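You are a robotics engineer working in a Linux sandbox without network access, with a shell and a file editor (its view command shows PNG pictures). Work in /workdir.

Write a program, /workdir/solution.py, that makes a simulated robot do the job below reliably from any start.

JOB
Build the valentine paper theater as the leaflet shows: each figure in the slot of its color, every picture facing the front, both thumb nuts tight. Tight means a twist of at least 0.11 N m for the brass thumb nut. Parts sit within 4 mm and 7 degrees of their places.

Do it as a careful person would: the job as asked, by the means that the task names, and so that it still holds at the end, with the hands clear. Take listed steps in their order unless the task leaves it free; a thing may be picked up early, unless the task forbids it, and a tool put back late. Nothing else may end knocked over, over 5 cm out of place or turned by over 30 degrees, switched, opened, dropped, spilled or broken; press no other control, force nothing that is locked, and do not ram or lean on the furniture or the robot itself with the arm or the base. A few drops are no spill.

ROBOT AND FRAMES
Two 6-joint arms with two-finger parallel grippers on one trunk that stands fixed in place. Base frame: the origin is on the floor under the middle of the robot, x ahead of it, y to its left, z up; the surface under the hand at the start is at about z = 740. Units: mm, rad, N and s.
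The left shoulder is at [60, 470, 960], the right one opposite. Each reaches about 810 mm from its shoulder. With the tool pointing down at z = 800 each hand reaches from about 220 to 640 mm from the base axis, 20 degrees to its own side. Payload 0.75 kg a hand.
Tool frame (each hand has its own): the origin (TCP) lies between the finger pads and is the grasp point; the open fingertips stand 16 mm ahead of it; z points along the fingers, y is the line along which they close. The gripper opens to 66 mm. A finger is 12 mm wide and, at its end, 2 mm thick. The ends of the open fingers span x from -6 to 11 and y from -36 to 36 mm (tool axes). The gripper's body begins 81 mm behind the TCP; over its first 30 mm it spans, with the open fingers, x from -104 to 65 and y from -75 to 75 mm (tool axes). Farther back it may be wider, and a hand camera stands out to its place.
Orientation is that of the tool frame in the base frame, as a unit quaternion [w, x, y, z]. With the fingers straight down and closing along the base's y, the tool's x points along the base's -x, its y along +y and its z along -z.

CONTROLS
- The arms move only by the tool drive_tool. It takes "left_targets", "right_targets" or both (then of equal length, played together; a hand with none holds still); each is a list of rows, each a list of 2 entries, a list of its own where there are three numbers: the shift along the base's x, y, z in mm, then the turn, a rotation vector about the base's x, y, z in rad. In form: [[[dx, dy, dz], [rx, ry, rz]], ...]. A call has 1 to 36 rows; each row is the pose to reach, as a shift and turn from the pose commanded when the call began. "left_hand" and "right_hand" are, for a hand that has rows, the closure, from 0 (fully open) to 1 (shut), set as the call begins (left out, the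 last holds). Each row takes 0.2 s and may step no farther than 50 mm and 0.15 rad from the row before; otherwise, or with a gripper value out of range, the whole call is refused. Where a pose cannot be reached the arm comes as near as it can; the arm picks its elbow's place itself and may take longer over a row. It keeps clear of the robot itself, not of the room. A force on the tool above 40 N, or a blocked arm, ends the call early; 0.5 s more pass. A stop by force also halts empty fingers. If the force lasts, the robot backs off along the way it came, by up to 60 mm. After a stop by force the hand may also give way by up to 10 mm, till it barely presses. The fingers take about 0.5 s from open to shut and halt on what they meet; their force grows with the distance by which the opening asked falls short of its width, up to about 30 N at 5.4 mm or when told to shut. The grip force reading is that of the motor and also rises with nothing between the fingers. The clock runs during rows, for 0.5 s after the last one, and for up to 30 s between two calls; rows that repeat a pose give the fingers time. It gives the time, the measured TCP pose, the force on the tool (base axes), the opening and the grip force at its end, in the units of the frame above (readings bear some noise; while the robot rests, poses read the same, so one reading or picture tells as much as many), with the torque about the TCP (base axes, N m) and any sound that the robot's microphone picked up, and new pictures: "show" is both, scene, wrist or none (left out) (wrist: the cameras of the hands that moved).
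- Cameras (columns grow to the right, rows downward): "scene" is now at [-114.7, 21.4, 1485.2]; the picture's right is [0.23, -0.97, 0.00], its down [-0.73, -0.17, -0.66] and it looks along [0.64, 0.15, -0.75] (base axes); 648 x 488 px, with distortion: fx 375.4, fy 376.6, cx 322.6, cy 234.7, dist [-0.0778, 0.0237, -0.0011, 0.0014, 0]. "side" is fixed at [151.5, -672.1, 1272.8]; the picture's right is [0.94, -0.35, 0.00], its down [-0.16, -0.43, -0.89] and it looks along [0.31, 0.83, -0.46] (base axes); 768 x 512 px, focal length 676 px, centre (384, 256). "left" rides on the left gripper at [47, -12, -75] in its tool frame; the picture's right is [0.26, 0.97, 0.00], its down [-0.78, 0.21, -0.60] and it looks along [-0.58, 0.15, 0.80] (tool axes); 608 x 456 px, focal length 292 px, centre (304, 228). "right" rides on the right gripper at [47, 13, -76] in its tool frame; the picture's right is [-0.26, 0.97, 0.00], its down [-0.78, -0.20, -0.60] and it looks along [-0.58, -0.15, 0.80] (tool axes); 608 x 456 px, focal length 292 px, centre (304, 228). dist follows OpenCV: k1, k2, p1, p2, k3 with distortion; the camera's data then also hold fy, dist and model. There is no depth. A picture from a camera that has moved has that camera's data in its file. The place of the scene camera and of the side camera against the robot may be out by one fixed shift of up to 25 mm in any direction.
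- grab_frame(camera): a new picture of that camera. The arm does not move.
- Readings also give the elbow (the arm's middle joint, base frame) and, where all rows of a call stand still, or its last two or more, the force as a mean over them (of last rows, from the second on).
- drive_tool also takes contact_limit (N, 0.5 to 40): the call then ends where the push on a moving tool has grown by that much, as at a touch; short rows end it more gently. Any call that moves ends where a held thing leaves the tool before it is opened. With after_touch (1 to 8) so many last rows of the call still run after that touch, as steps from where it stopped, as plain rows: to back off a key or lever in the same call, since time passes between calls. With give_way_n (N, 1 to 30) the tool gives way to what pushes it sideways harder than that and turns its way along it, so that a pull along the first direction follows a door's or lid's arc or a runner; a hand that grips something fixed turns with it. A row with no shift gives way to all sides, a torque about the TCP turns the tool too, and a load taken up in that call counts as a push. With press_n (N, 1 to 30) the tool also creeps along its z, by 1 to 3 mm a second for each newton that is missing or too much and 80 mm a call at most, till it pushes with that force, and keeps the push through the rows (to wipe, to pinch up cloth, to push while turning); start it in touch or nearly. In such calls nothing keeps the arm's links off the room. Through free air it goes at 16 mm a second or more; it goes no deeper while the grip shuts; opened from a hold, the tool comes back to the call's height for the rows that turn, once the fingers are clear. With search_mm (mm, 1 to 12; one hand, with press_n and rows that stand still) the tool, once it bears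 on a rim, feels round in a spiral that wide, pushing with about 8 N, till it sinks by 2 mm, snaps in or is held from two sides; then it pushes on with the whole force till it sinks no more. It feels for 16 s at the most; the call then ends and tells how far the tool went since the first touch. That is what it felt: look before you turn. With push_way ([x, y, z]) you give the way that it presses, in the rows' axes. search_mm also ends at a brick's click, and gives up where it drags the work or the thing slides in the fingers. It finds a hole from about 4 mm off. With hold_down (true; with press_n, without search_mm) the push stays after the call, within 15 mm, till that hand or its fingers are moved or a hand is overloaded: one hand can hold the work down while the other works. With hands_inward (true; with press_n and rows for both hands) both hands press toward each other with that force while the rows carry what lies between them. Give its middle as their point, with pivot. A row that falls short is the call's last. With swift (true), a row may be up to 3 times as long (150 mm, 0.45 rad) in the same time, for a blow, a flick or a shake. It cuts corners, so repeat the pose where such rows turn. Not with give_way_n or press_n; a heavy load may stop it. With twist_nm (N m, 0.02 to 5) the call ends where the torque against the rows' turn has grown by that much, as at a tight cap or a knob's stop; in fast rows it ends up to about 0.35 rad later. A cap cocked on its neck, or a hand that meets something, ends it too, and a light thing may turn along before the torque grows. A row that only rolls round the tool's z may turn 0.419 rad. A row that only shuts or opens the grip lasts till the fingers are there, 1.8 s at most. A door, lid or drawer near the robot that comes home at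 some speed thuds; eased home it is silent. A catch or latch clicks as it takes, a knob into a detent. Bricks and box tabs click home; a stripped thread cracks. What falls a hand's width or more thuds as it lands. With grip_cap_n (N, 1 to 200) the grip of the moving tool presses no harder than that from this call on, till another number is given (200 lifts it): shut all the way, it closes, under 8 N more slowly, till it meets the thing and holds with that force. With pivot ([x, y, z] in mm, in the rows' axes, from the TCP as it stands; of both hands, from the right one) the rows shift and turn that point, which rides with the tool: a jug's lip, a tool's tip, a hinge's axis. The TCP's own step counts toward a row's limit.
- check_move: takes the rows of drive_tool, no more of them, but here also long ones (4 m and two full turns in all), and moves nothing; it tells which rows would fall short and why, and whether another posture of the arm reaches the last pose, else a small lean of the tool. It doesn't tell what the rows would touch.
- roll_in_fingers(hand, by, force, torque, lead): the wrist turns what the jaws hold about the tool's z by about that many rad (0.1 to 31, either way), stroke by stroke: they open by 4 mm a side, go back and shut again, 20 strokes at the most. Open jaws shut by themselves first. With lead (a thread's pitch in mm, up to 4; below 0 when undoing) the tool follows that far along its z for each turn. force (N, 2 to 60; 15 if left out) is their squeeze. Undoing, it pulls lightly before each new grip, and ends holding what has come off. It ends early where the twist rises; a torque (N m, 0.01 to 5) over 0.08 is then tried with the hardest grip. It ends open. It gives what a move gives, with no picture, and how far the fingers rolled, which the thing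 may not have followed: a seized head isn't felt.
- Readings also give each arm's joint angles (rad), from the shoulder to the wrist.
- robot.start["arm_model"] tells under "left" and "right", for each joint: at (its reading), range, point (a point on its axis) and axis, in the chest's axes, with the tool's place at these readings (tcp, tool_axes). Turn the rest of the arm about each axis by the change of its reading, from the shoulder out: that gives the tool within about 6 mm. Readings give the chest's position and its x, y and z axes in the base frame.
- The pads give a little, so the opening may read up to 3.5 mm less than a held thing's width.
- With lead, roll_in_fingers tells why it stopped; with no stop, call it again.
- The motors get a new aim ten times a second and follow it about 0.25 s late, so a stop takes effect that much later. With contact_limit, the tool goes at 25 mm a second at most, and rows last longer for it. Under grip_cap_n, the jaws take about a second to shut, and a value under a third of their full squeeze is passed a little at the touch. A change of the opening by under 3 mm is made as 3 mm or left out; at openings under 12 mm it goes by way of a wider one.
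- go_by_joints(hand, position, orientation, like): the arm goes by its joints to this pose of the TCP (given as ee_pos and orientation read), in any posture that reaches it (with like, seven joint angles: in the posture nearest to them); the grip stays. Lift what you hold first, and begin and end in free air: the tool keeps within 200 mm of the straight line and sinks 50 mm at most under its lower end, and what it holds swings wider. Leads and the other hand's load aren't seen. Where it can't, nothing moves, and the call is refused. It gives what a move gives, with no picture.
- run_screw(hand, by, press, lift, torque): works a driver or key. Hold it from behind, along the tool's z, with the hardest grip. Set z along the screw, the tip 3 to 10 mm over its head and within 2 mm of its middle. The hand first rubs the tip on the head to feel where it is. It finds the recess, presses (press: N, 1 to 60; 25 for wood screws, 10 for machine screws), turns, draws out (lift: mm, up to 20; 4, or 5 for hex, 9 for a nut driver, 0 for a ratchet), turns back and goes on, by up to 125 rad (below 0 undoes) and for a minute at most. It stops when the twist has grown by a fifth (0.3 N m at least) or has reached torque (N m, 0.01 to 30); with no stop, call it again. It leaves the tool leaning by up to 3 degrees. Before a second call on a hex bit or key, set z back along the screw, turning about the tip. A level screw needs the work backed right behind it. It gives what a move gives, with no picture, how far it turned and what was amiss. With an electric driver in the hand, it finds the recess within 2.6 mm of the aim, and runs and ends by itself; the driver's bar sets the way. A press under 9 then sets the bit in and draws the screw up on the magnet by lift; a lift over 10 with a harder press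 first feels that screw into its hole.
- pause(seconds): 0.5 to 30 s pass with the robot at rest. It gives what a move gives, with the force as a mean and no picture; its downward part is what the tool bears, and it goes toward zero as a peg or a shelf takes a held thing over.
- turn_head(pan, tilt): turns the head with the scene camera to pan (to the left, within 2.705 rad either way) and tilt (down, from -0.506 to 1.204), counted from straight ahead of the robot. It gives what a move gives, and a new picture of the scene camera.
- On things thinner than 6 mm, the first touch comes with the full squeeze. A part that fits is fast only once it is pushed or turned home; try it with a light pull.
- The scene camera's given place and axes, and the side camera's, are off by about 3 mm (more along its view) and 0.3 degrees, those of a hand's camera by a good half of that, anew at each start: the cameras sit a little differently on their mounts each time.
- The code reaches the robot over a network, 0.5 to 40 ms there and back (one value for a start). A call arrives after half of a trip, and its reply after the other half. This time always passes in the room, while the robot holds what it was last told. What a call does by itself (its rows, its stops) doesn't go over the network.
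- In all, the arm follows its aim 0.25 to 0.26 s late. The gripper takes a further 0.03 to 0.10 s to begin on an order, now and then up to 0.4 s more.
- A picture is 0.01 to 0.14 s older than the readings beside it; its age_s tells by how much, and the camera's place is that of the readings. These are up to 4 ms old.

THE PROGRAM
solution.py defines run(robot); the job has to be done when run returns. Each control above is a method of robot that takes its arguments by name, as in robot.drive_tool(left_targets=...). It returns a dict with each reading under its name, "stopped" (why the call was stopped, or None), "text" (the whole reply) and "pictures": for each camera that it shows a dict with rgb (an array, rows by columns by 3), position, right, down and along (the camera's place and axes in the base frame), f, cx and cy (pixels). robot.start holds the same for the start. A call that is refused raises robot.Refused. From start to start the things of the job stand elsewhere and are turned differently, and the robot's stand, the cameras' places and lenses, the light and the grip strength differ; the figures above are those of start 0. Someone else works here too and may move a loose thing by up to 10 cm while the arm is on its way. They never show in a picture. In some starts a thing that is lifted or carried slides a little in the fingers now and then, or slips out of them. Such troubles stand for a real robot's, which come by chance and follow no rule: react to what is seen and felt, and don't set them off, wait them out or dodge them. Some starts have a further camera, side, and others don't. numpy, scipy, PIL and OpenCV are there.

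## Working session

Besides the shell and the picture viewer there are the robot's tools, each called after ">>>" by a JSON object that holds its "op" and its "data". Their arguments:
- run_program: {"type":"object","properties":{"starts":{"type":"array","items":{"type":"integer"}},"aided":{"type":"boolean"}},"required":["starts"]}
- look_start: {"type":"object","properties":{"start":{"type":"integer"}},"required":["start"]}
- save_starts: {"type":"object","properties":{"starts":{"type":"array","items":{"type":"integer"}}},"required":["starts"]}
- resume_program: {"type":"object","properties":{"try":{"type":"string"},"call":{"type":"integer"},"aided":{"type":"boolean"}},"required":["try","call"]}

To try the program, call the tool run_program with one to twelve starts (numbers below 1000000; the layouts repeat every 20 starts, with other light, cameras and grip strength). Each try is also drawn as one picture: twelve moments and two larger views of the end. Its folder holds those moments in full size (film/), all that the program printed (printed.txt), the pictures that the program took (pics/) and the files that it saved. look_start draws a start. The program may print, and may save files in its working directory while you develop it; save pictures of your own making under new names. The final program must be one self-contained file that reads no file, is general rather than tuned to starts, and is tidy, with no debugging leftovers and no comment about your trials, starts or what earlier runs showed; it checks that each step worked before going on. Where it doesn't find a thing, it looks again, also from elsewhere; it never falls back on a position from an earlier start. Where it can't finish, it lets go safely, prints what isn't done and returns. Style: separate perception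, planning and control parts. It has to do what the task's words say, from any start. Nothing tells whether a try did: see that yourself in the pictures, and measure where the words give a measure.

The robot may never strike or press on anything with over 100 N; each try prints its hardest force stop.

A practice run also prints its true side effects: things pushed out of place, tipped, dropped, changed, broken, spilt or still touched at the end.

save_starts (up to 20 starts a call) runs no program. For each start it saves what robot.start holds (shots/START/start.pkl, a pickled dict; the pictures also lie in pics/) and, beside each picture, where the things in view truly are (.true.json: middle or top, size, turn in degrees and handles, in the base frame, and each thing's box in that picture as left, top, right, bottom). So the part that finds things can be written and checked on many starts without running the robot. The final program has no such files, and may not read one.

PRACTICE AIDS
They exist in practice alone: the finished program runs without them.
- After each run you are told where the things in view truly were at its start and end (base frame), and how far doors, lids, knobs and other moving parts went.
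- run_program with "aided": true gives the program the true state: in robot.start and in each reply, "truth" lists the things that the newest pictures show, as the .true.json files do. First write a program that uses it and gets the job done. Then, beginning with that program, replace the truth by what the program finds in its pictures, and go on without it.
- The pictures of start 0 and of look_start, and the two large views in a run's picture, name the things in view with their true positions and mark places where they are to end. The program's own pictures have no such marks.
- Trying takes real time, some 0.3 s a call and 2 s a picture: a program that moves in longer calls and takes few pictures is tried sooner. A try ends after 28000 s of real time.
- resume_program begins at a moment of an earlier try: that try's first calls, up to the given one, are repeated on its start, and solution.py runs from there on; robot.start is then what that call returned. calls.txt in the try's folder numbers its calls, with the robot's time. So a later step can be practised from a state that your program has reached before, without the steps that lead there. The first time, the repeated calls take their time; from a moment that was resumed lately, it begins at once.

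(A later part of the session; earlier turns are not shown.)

View /workdir/tmp/a.png

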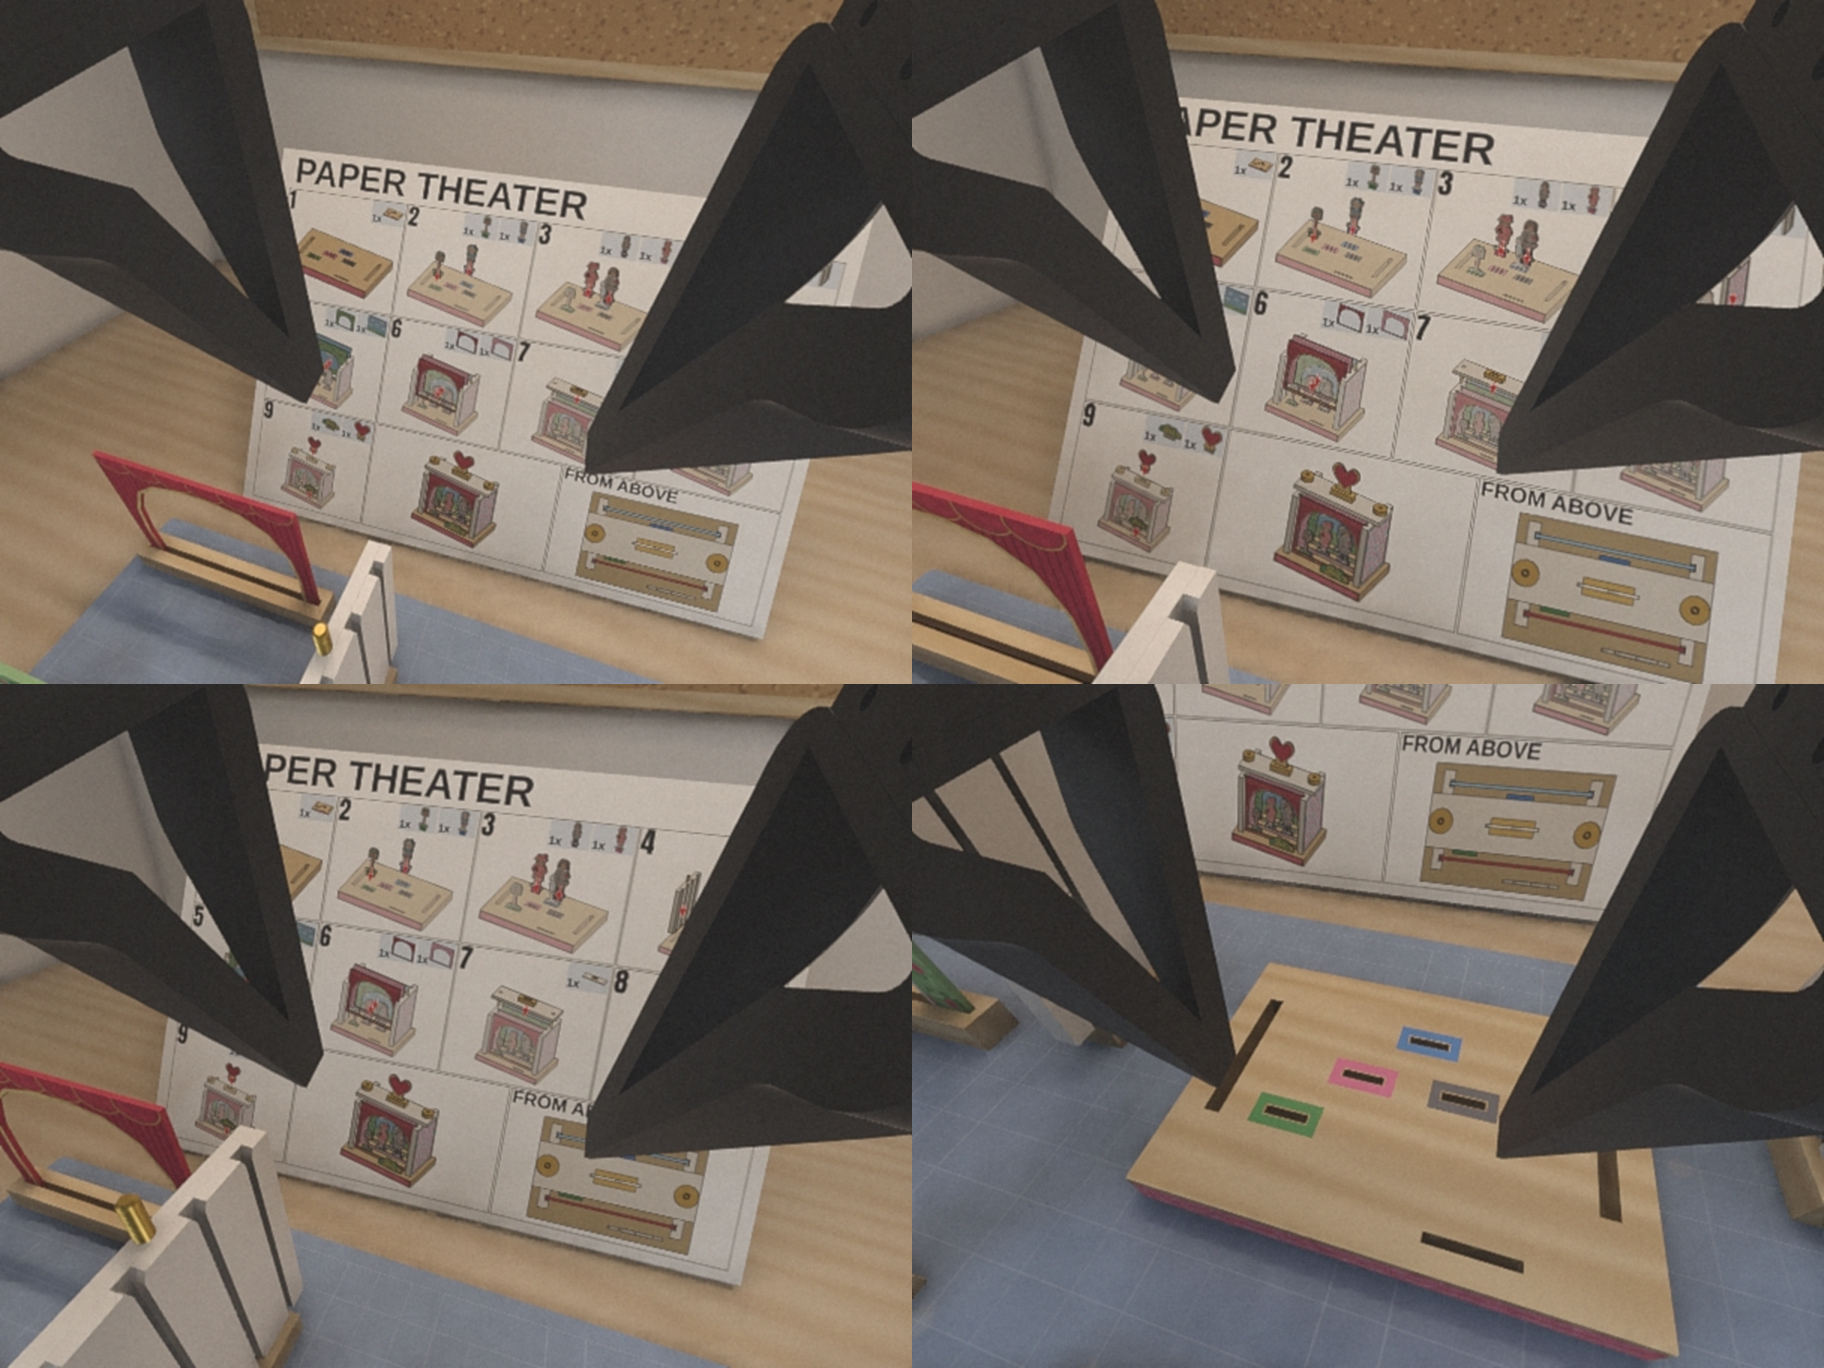

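```bash
cd /workdir; mkdir -p dev; cat > dev/xp.py <<'EOF'
import numpy as np, pickle, os, time
from scipy.spatial.transform import Rotation as Rot
np.set_printoptions(precision=2,suppress=True,linewidth=160)
LOG=[]
def R_of(q): return Rot.from_quat([q[1],q[2],q[3],q[0]]).as_matrix()
DOWN=np.diag([-1.,1,-1])
rx=lambda a: Rot.from_euler('x',a,degrees=True).as_matrix()
ry=lambda a: Rot.from_euler('y',a,degrees=True).as_matrix()
rz=lambda a: Rot.from_euler('z',a,degrees=True).as_matrix()
def lean(az,t): return rz(az)@ry(-t)@rz(-az)
class X:
    def __init__(s,robot):
        s.robot=robot; s.r=robot.start; LOG.append(s.r)
        s.cmd={h:(np.array(s.r[h+'_ee_pos']),R_of(s.r[h+'_orientation'])) for h in('left','right')}
    def truth(s,name):
        return [(t['centre'],t['yaw'],t['tilt'],t['size']) for t in s.r.get('truth',[]) if name in t['name']]
    def go(s,h,p,R,show=None,step=30,hold=2,quiet=False,**kw):
        p0,R0=s.cmd[h]
        d=np.array(p)-p0; w=Rot.from_matrix(R@R0.T).as_rotvec()
        n=int(max(1,np.ceil(np.linalg.norm(d)/step),np.ceil(np.linalg.norm(w)/0.1)))
        rows=[[list(d*(i+1)/n),list(w*(i+1)/n)] for i in range(n)]
        rows+= [rows[-1]]*hold
        a={h+'_targets':rows}; a.update(kw)
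        if show: a['show']=show
        r=s.robot.drive_tool(**a); s.r=r
        s.cmd[h]=(np.array(p,float),R)
        extra=[l for l in r['text'].split('\n') if 'reach' in l or 'sound' in l or 'stop' in l]
        if extra or r['stopped']: s.cmd[h]=(np.array(r[h+'_ee_pos']),R_of(r[h+'_orientation']))
        if not quiet: print(len(LOG),h,np.array(p),'err',np.array(r[h+'_ee_pos'])-p,np.degrees(Rot.from_matrix(R_of(r[h+'_orientation'])@R.T).as_rotvec()).round(1),'F',r[h+'_force'],'w',r[h+'_gripper_width'],r['stopped'],r['time'],extra)
        r['cmd']=(h,np.array(p,float),R)
        LOG.append(r)
        return r
    def save(s): pickle.dump(LOG,open('log.pkl','wb'))
EOF
cat > dev/e2.py <<'EOF'
def run(robot):
    x=X(robot); S=np.array([451.,-27,0])
    x.go('left',[300,250,1050],DOWN)
    R=lean(48,20)@DOWN
    x.go('right',S+[-20,-120,900],R,right_hand=1.0,show='wrist')
    x.go('right',S+[-20,-115,800],R,show='wrist')
    x.go('right',S+[-20,-115,775],R,step=10,show='both')
    for k in range(1,12):
        r=x.go('right',S+[-20,-115+5*k,775],R,step=5)
        print(x.truth('stage'),x.truth('board'))
    x.r=robot.grab_frame(camera='side'); LOG.append(x.r)
    x.r=robot.grab_frame(camera='right'); LOG.append(x.r)
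    print(x.truth('stage'),x.truth('board'))
    x.go('right',S+[-20,-120,790],R)
    x.go('right',S+[-20,-120,900],R,show='both')
    print(x.truth('stage'),x.truth('board'))
    x.save()
EOF
cat dev/xp.py dev/e2.py > solution.py
```

```text
(no output)
```

>>> {"op": "run_program", "data": {"starts": [18], "aided": true}}

```text
start 18: the program ran to its end; ended at 23 s after 19 calls; force stops 0; side effects: none; picture: runs/004_start18/film.png
truly, at the start (base frame, mm): grooved side wall middle [485.0, 121.0, 826.0], turned -90.0 degrees; grooved side wall middle [485.0, -175.0, 826.0], turned 90.0 degrees; blue sky flat middle [540.0, -299.0, 810.0], turned -90.0 degrees; green garden flat middle [442.0, 245.0, 810.0], turned -90.0 degrees; pink hearts flat middle [440.0, -299.0, 810.0], turned -90.0 degrees; red curtain flat middle [540.0, 245.0, 810.0], turned -90.0 degrees; bear figure middle [340.0, -337.0, 790.0], turned -90.0 degrees; puppy figure middle [340.0, 282.0, 792.0], turned -90.0 degrees; lamb figure middle [305.0, 208.0, 786.0], turned -90.0 degrees; mail box figure middle [305.0, -262.0, 781.0], turned -90.0 degrees; yellow flower bush middle [340.0, -182.0, 768.0], turned -90.0 degrees; theater roof middle [310.0, -27.0, 766.0], turned -90.0 degrees; heart crest middle [340.0, 128.0, 783.0], turned -90.0 degrees; brass thumb nut middle [297.0, 117.0, 754.0], turned -108.0 degrees; brass thumb nut middle [277.0, -194.0, 754.0], turned 28.0 degrees; blue project board middle [410.0, -27.0, 752.0], turned -90.0 degrees
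truly, at the end (base frame, mm): grooved side wall middle [485.0, 121.0, 826.0], turned -90.0 degrees; grooved side wall middle [486.0, -174.0, 826.0], turned 90.0 degrees; blue sky flat middle [540.0, -299.0, 810.0], turned -90.0 degrees; green garden flat middle [442.0, 245.0, 810.0], turned -90.0 degrees; pink hearts flat middle [440.0, -299.0, 810.0], turned -90.0 degrees; red curtain flat middle [540.0, 245.0, 810.0], turned -90.0 degrees; bear figure middle [340.0, -337.0, 790.0], turned -90.0 degrees; puppy figure middle [340.0, 282.0, 792.0], turned -90.0 degrees; lamb figure middle [305.0, 208.0, 786.0], turned -90.0 degrees; mail box figure middle [305.0, -262.0, 781.0], turned -90.0 degrees; yellow flower bush middle [340.0, -182.0, 768.0], turned -90.0 degrees; theater roof middle [310.0, -27.0, 766.0], turned -90.0 degrees; heart crest middle [340.0, 128.0, 783.0], turned -90.0 degrees; brass thumb nut middle [297.0, 117.0, 754.0], turned -108.0 degrees; brass thumb nut middle [277.0, -194.0, 754.0], turned 28.0 degrees; theater stage middle [437.0, -57.0, 756.0], turned -87.0 degrees
.3] w 66.0 None 2.1 []
2 right [ 431. -147.  900.] err [-0.6  0.9  4.4] [ 0.5 -0.3 -0.1] F [1.3, 0.4, 2.3] w 0.0 None 4.5 []
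3 right [ 431. -142.  800.] err [ 0.5 -2.   5.1] [ 0.6 -0.5 -0.3] F [1.8, 1.0, 1.4] w 0.0 None 6.2 []
4 right [ 431. -142.  775.] err [ 1.4  2.5 12. ] [ 1.2 -1.5  0.4] F [-1.7, 0.8, 8.4] w 0.0 None 7.7 []
5 right [ 431. -137.  775.] err [ 1.7  0.1 11.6] [ 1.1 -1.7  0.6] F [-4.9, -3.1, 10.0] w 0.0 None 8.8 []
[([451.0, -27.0, 756.0], -90.0, 0, [172.0, 116.0, 16.0])] []
6 right [ 431. -132.  775.] err [ 1.9 -0.2 11.7] [ 1.1 -1.7  0.6] F [-4.9, -4.1, 9.6] w 0.0 None 9.9 []
[([451.0, -27.0, 756.0], -90.0, 0, [172.0, 116.0, 16.0])] []
7 right [ 431. -127.  775.] err [ 1.8 -0.7 11.7] [ 1.1 -1.5  0.6] F [-4.1, -4.6, 9.4] w 0.0 None 11.1 []
[([451.0, -27.0, 756.0], -90.0, 0, [172.0, 116.0, 16.0])] []
8 right [ 431. -122.  775.] err [ 2.  -1.3 11.5] [ 1.1 -1.4  0.3] F [-5.0, -4.5, 10.0] w 0.0 None 12.2 []
[([451.0, -27.0, 756.0], -90.0, 0, [172.0, 116.0, 16.0])] []
9 right [ 431. -117.  775.] err [ 1.1 -5.2  7.8] [ 0.7 -0.8 -0.2] F [-6.4, -7.4, 9.1] w 0.0 None 13.3 []
[([451.0, -27.0, 756.0], -90.0, 0, [172.0, 116.0, 16.0])] []
10 right [ 431. -112.  775.] err [ 2.9 -7.2  8. ] [ 0.8 -0.7 -0.6] F [-4.8, -7.8, 10.0] w 0.0 None 14.4 []
[([451.0, -27.0, 756.0], -90.0, 0, [172.0, 116.0, 16.0])] []
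11 right [ 431. -107.  775.] err [ 4.2 -7.9  8. ] [ 0.8 -0.8 -0.6] F [-4.6, -8.1, 9.6] w 0.0 None 15.5 []
[([451.0, -27.0, 756.0], -90.0, 0, [172.0, 116.0, 16.0])] []
12 right [ 431. -102.  775.] err [ 3.1 -8.4  4. ] [ 0.5 -0.5 -0.6] F [-1.9, -4.6, 3.7] w 0.0 None 16.6 []
[([451.0, -27.0, 756.0], -90.0, 0, [172.0, 116.0, 16.0])] []
13 right [431. -97. 775.] err [  3.9 -11.1   2.2] [ 0.2 -0.3 -0.8] F [-5.0, -6.5, 4.5] w 0.0 None 17.7 []
[([451.0, -27.0, 756.0], -90.0, 0, [172.0, 116.0, 16.0])] []
14 right [431. -92. 775.] err [  3.9 -15.6   2.1] [-0.4  0.1 -0.8] F [-8.4, -12.2, 9.2] w 0.0 None 18.8 []
[([451.0, -27.0, 756.0], -90.0, 0, [172.0, 116.0, 16.0])] []
15 right [431. -87. 775.] err [  2.  -11.1   1.8] [-0.1 -0.1 -0.6] F [-3.2, -6.2, 3.6] w 0.0 None 19.9 []
[] [([410.0, -27.0, 752.0], -90.0, 0, [720.0, 320.0, 25.0])]
[] [([410.0, -27.0, 752.0], -90.0, 0, [720.0, 320.0, 25.0])]
18 right [ 431. -147.  790.] err [-5.1 -1.5 -6.4] [-0.1  0.6  0.2] F [4.6, 5.4, -3.2] w 0.0 None 21.5 []
19 right [ 431. -147.  900.] err [ -7.3  -3.1 -11.8] [-0.6  1.1  0.4] F [-1.7, 0.1, -3.7] w 0.0 None 23.2 []
[([437.0, -57.0, 756.0], -87.0, 0, [172.0, 116.0, 16.0])] []
```

View /workdir/runs/004_start18/film.png

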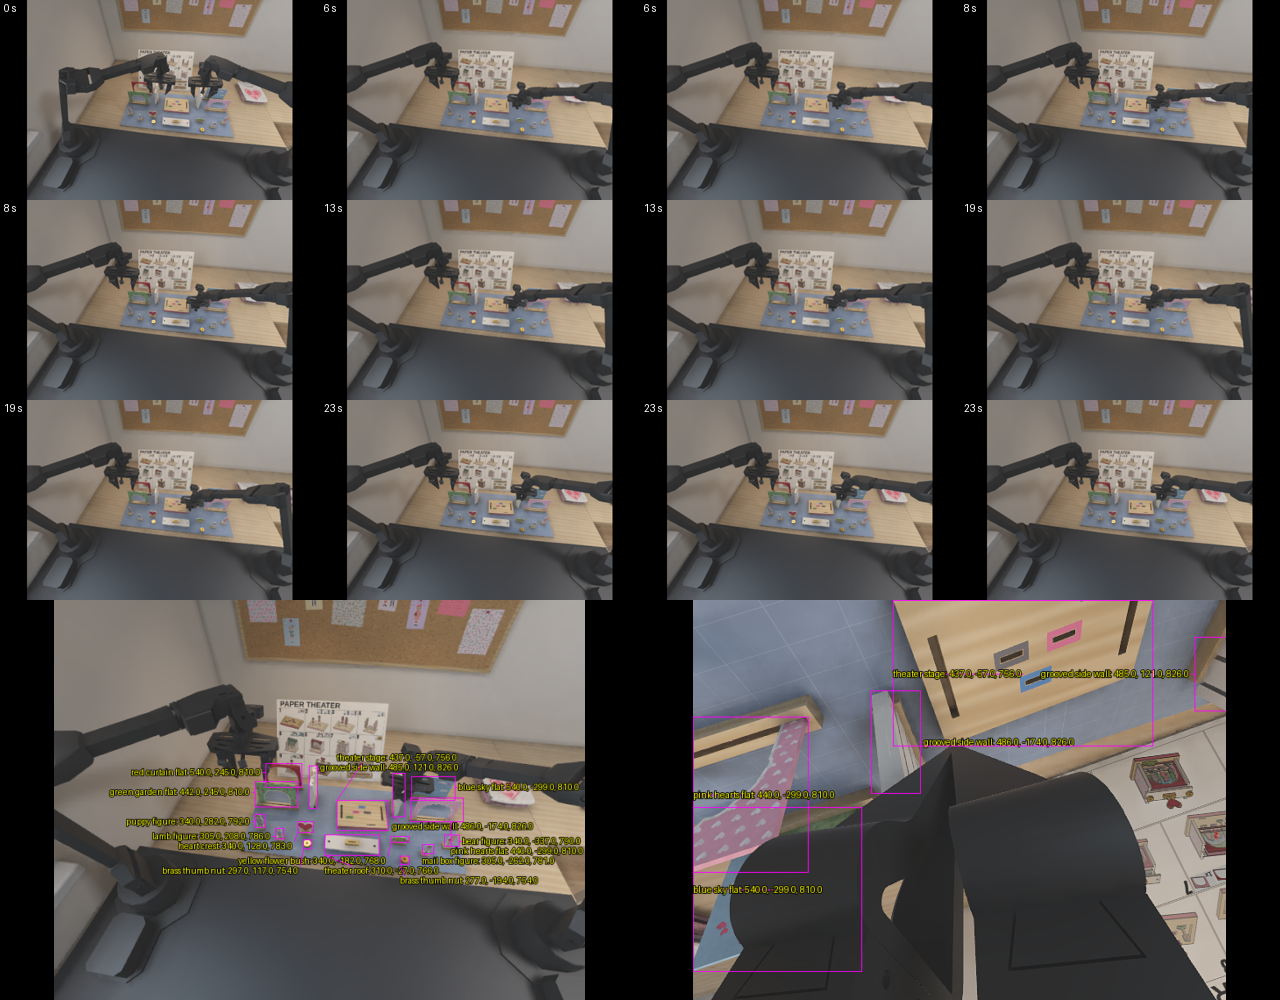

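```bash
cd /workdir; ls runs/004_start18/pics/*.png; python3 -c "
from PIL import Image
import glob
d='runs/004_start18/pics/'
fs=sorted(glob.glob(d+'*right.png'))[1:5]
ims=[Image.open(f).rotate(180) for f in fs]
W=Image.new('RGB',(608*2,456*2))
for i,im in enumerate(ims): W.paste(im,((i%2)*608,(i//2)*456))
W.save('/workdir/tmp/a.png')
"
```

```text
runs/004_start18/pics/000_left.png
runs/004_start18/pics/000_right.png
runs/004_start18/pics/000_scene.png
runs/004_start18/pics/000_side.png
runs/004_start18/pics/002_right.png
runs/004_start18/pics/003_right.png
runs/004_start18/pics/005_right.png
runs/004_start18/pics/005_scene.png
runs/004_start18/pics/019_side.png
runs/004_start18/pics/020_right.png
runs/004_start18/pics/022_right.png
runs/004_start18/pics/022_scene.png
```

View /workdir/tmp/a.png

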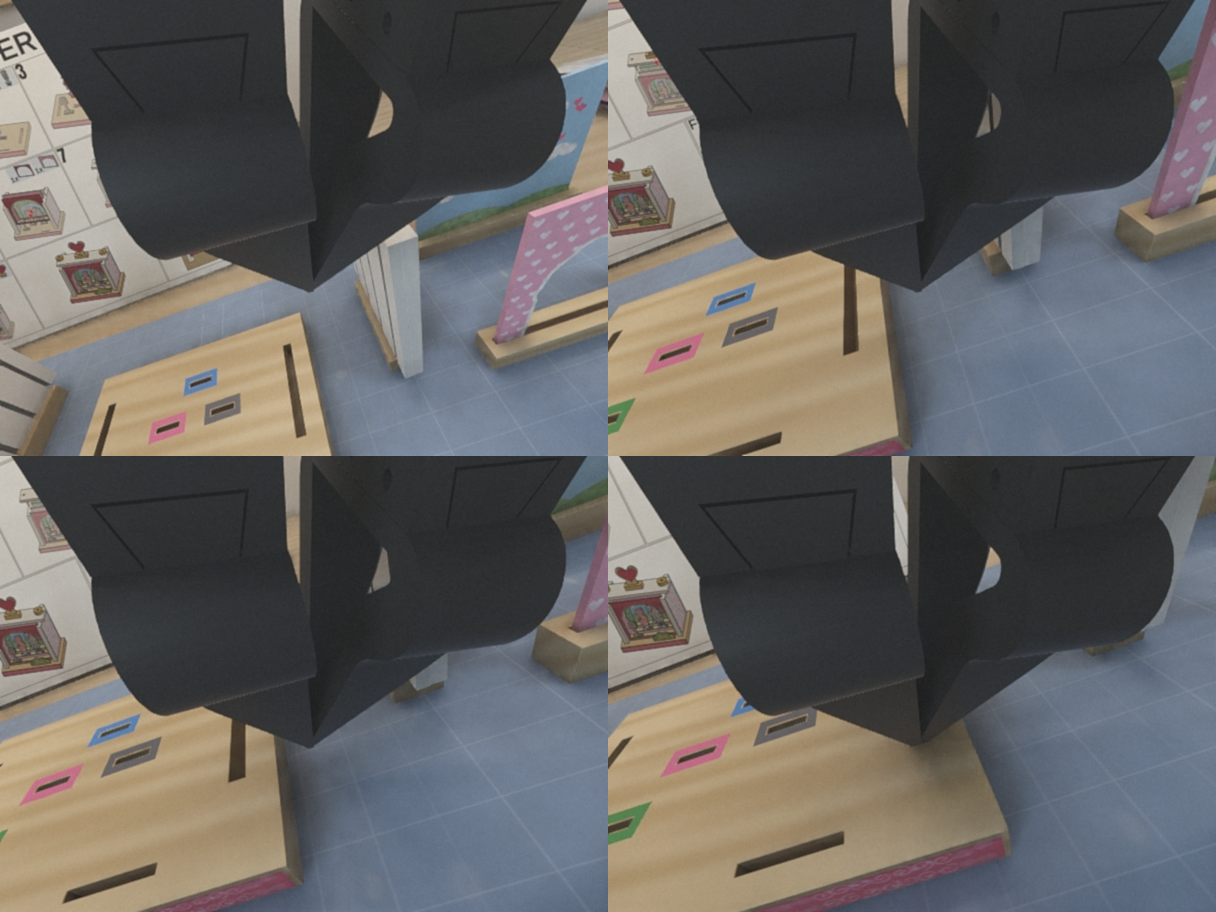

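```bash
cd /workdir; cat > dev/kin.py <<'EOF'
import numpy as np
from scipy.spatial.transform import Rotation as Rot
def _r(ax,a):
    c,s=np.cos(a),np.sin(a)
    if ax==0: return np.array([[1,0,0],[0,c,-s],[0,s,c]])
    if ax==1: return np.array([[c,0,s],[0,1,0],[-s,0,c]])
    return np.array([[c,-s,0],[s,c,0],[0,0,1]])
SIDE={'left':1.,'right':-1.}
UP=np.array([59.55,0,300.]); L1=np.linalg.norm(UP); A0=np.arctan2(59.55,300); L2=300.; L3=199.7
T0=np.array([[0,0,1.],[0,1,0],[-1,0,0]])
def fk(h,q):
    m=-SIDE[h]
    R=_r(2,m*q[0])@_r(1,q[1]); p=np.array([60,470*SIDE[h],960.])+R@UP
    R=R@_r(1,q[2]-np.pi/2); p=p+R[:,0]*L2
    R=R@_r(0,m*q[3])@_r(1,q[4])@_r(0,m*q[5])
    return p+R[:,0]*L3,R@T0
def ik(h,p,R):
    m=-SIDE[h]
    w=np.array(p)-R[:,2]*L3-[60,470*SIDE[h],960.]
    az=np.arctan2(w[1],w[0]); r=np.hypot(w[0],w[1]); d=np.linalg.norm(w)
    dd=min(d,L1+L2-1e-6)
    a=np.arccos((L1*L1+dd*dd-L2*L2)/(2*L1*dd)); b=np.arccos((L1*L1+L2*L2-dd*dd)/(2*L1*L2))
    q1=np.arctan2(r,w[2])-a-A0; q2=np.pi-b+A0
    M=(_r(2,az)@_r(1,q1+q2-np.pi/2)).T@R@T0.T
    q4=np.arccos(np.clip(M[0,0],-1,1)); q3=np.arctan2(M[1,0],-M[2,0]); q5=np.arctan2(M[0,1],M[0,2])
    return np.array([m*az,q1,q2,m*q3,q4,m*q5]),d
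def six(r,h): return np.array(r[h+'_joint angles'])[[0,1,3,4,5,6]]
EOF
cat > tmp/t.py <<'EOF'
import sys; sys.path.insert(0,'dev')
from xp import *; from kin import *
for run in ('003_start18','004_start18'):
  L=pickle.load(open(f'runs/{run}/log.pkl','rb'))
  for r in L[:12]:
    for h in ('left','right'):
        if h+'_ee_pos' not in r: continue
        if (run[2]=='3')!=(h=='left'): continue
        p,R=fk(h,six(r,h)); q,d=ik(h,r[h+'_ee_pos'],R_of(r[h+'_orientation']))
        s=''
        if h in r.get('pictures',{}):
            c=r['pictures'][h]; Rt=R_of(r[h+'_orientation']); s=str(Rt.T@(c['position']-r[h+'_ee_pos']))+str((Rt.T@np.array([c['right'],c['down'],c['along']]).T).round(3).tolist())
        print(h,p-r[h+'_ee_pos'],np.degrees(Rot.from_matrix(R@R_of(r[h+'_orientation']).T).as_rotvec()),(q-six(r,h))*1000,round(d),s)
print(L[17].keys())
EOF
python3 tmp/t.py
```

```text
left [ 0.03  0.2  -0.17] [ 0.02  0.07 -0.  ] [ 0.59 -0.22 -0.23 -0.69 -0.55  0.63] 536 
left [-0.55 -0.04 -0.81] [0.1  0.05 0.07] [ -1.04  19.54 -41.82   0.09  19.61  -6.03] 606 [ 47.57 -12.23 -75.44][[0.257, -0.774, -0.578], [0.966, 0.204, 0.156], [-0.003, -0.599, 0.801]]
left [ 0.06  0.31 -0.22] [ 0.03  0.02 -0.11] [ 0.63  1.03 -2.53 -0.55  1.55  2.2 ] 582 [ 46.99 -12.23 -75.74][[0.255, -0.775, -0.578], [0.967, 0.203, 0.153], [-0.001, -0.598, 0.801]]
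left [-0.18 -0.01  0.09] [ 0.1   0.01 -0.1 ] [-0.42 -1.33  2.97  0.69 -2.34  2.48] 605 [ 47.41 -12.5  -75.89][[0.254, -0.776, -0.578], [0.967, 0.202, 0.154], [-0.003, -0.598, 0.802]]
left [0.56 0.58 0.03] [0.05 0.01 0.04] [ 1.19 -5.99 12.06  0.2  -6.33  2.73] 605 [ 47.2  -12.42 -75.79][[0.255, -0.776, -0.577], [0.967, 0.203, 0.154], [-0.002, -0.597, 0.802]]
left [-0.24  0.23 -0.36] [ 0.04  0.08 -0.09] [  0.26  14.94 -30.77  -0.86  14.14  -2.91] 606 [ 47.32 -12.   -75.84][[0.254, -0.776, -0.577], [0.967, 0.203, 0.153], [-0.001, -0.597, 0.803]]
left [ 0.44  0.87 -0.28] [0.12 0.02 0.05] [ 1.17  3.05 -6.98  0.98  2.34 -0.01] 606 [ 47.   -12.45 -75.73][[0.255, -0.775, -0.578], [0.967, 0.203, 0.154], [-0.002, -0.598, 0.802]]
left [ 0.17  0.6  -0.53] [0.02 0.08 0.02] [  1.16  19.66 -40.93  -1.12  19.27  -5.28] 606 [ 47.22 -12.04 -75.93][[0.256, -0.776, -0.576], [0.967, 0.204, 0.154], [-0.002, -0.596, 0.803]]
left [-0.2  -0.31  0.32] [ 0.02 -0.04 -0.17] [-0.63 -0.52  2.01  0.17 -0.68  2.65] 606 [ 47.21 -12.25 -75.99][[0.255, -0.775, -0.578], [0.967, 0.203, 0.154], [-0.002, -0.598, 0.801]]
left [0.73 0.21 0.56] [-0.14  0.02  0.12] [ 1.74  2.68 -3.5  -1.71  2.66 -0.59] 606 [ 47.22 -12.46 -75.97][[0.257, -0.775, -0.577], [0.966, 0.206, 0.155], [-0.001, -0.597, 0.802]]
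left [-0.2  -0.39 -0.06] [-0.04  0.05 -0.12] [ -0.27 -13.09  26.17  -1.13 -13.05   1.76] 606 [ 47.02 -12.54 -75.87][[0.255, -0.776, -0.576], [0.967, 0.204, 0.153], [-0.001, -0.596, 0.803]]
left [ 0.29  0.54 -0.6 ] [0.13 0.13 0.04] [  1.11 -21.22  40.73  -0.56 -22.69   0.52] 606 [ 47.39 -12.5  -75.59][[0.257, -0.776, -0.576], [0.966, 0.204, 0.156], [-0.003, -0.597, 0.802]]
right [-0.24 -0.1   0.1 ] [0.05 0.01 0.11] [ 0.01  1.28 -1.51 -0.68  0.87  1.92] 500 [ 47.14  11.74 -74.38][[-0.256, -0.775, -0.578], [0.967, -0.208, -0.15], [-0.004, -0.597, 0.802]]
right [-0.14 -0.    0.1 ] [0.05 0.01 0.11] [ 0.05  0.79 -0.8  -0.68  0.65  1.96] 500 
right [ 0.19  0.06 -0.25] [-0.06  0.06  0.12] [ 0.43 -1.64  2.04 -0.84 -2.06  2.86] 442 [ 47.5   11.43 -74.67][[-0.256, -0.776, -0.576], [0.967, -0.206, -0.152], [-0.001, -0.596, 0.803]]
right [-0.11 -0.38 -0.22] [-0.01  0.14  0.08] [ 1.39 -0.38  0.31 -4.63 -2.3   6.12] 425 [ 47.14  11.44 -74.72][[-0.255, -0.776, -0.576], [0.967, -0.207, -0.15], [-0.003, -0.595, 0.804]]
right [ 0.15  0.04 -0.44] [-0.09  0.08  0.15] [ 0.49 -1.96  2.57 -1.45 -2.99  4.22] 424 [ 47.56  11.6  -74.63][[-0.255, -0.776, -0.576], [0.967, -0.205, -0.151], [-0.001, -0.596, 0.803]]
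right [ 0.02 -0.03  0.27] [-0.02  0.05  0.14] [ 0.62  0.36  0.85 -2.81 -2.32  5.14] 426 
right [-0.62  0.13  0.02] [0.02 0.05 0.14] [-0.39  0.74 -1.24 -3.66 -0.2   4.93] 429 
right [ 0.18  0.19 -0.07] [-0.04 -0.1   0.05] [-0.62 -0.53  0.5   3.3   0.97 -2.04] 433 
right [0.36 0.29 0.57] [-0.01 -0.03  0.09] [ 0.14  0.23  2.04 -0.22 -2.03  1.83] 436 
right [0.09 0.06 0.27] [0.06 0.07 0.05] [ 0.86  0.25  0.71 -4.63 -1.28  5.14] 438 
right [-0.08  0.39  0.55] [ 0.02 -0.02  0.14] [-0.37  0.81  0.7  -1.53 -1.16  3.18] 441 
right [ 0.07 -0.04 -0.22] [-0.06  0.14 -0.05] [ 0.39 -1.25  2.29 -0.99 -3.48  0.08] 445 
dict_keys(['stopped', 'text', 'taken', 'truth', 'pictures'])
```

```bash
cd /workdir; python3 -c "
from PIL import Image
d='runs/003_start18/pics/'
import glob
def g(n): return Image.open(d+n+'_left.png').rotate(180)
W=Image.new('RGB',(1500,1000))
W.paste(g('003').crop((215,185,345,315)).resize((500,500),Image.LANCZOS),(0,0))
W.paste(g('003').crop((225,290,345,410)).resize((500,500),Image.LANCZOS),(500,0))
W.paste(g('003').crop((385,315,545,475)).resize((500,500),Image.LANCZOS),(1000,0))
W.paste(g('003').crop((220,100,340,220)).resize((500,500),Image.LANCZOS),(0,500))
W.paste(g('003').crop((340,105,460,225)).resize((500,500),Image.LANCZOS),(500,500))
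W.paste(Image.open('shots/4/pics/000_left.png').rotate(180).crop((440,60,560,180)).resize((500,500),Image.LANCZOS),(1000,500))
W.save('/workdir/tmp/a.png')
"
cat > dev/e3.py <<'EOF'
def run(robot):
    x=X(robot); B=np.array([410.,-27,0])
    def v(h,p,R,**k):
        p=B+p; q,d=ik(h,p,R)
        if d>598: print('skip',h,p,d); return
        x.go(h,p,R,**k)
    for h,s in (('right',-1),('left',1)):
        o='left' if s<0 else 'right'
        A=rz(-90*s)@DOWN
        if s<0: x.go(o,[300,-s*300,1050],DOWN)
        v(h,[-100,s*100,1000],DOWN,show='wrist')
        v(h,[-60,s*110,960],lean(-s*45,15)@DOWN,show='wrist')
        v(h,[-120,s*60,880],lean(-s*45,10)@DOWN,show='wrist')
        v(h,[-130,s*20,830],lean(-s*70,10)@DOWN,show='wrist')
        v(h,[-30,s*15,830],lean(-s*45,20)@DOWN,show='wrist')
        v(h,[-10,s*15,820],lean(-s*20,25)@DOWN,show='wrist')
        v(h,[-40,s*30,960],lean(-s*45,20)@DOWN)
        v(h,[20,s*60,960],lean(-s*90,30)@A,show='wrist')
        v(h,[40,s*150,960],lean(-s*90,5)@A,show='wrist')
        v(h,[70,s*175,935],A,show='wrist')
        v(h,[70,s*300,930],A,show='wrist')
        v(h,[-80,s*300,930],A,show='wrist')
        v(h,[-80,s*200,880],A,show='wrist')
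        v(h,[-100,s*70,860],lean(-s*90,15)@A,show='wrist')
        v(h,[-100,s*200,960],DOWN,show='wrist')
        v(h,[20,s*140,940],DOWN,show='wrist')
        v(h,[-30,s*270,920],DOWN,show='wrist')
        v(h,[-150,s*270,870],DOWN,show='wrist')
        v(h,[-170,s*290,850],ry(-20)@DOWN,show='wrist')
        v(h,[-170,s*230,850],ry(-20)@DOWN,show='wrist')
        v(h,[-150,s*150,830],ry(-20)@DOWN,show='wrist')
        v(h,[-150,s*150,960],DOWN)
        x.go(h,[300,s*300,1050],DOWN,show='both')
    x.save()
EOF
cat dev/xp.py dev/kin.py dev/e3.py > solution.py
```

```text
(no output)
```

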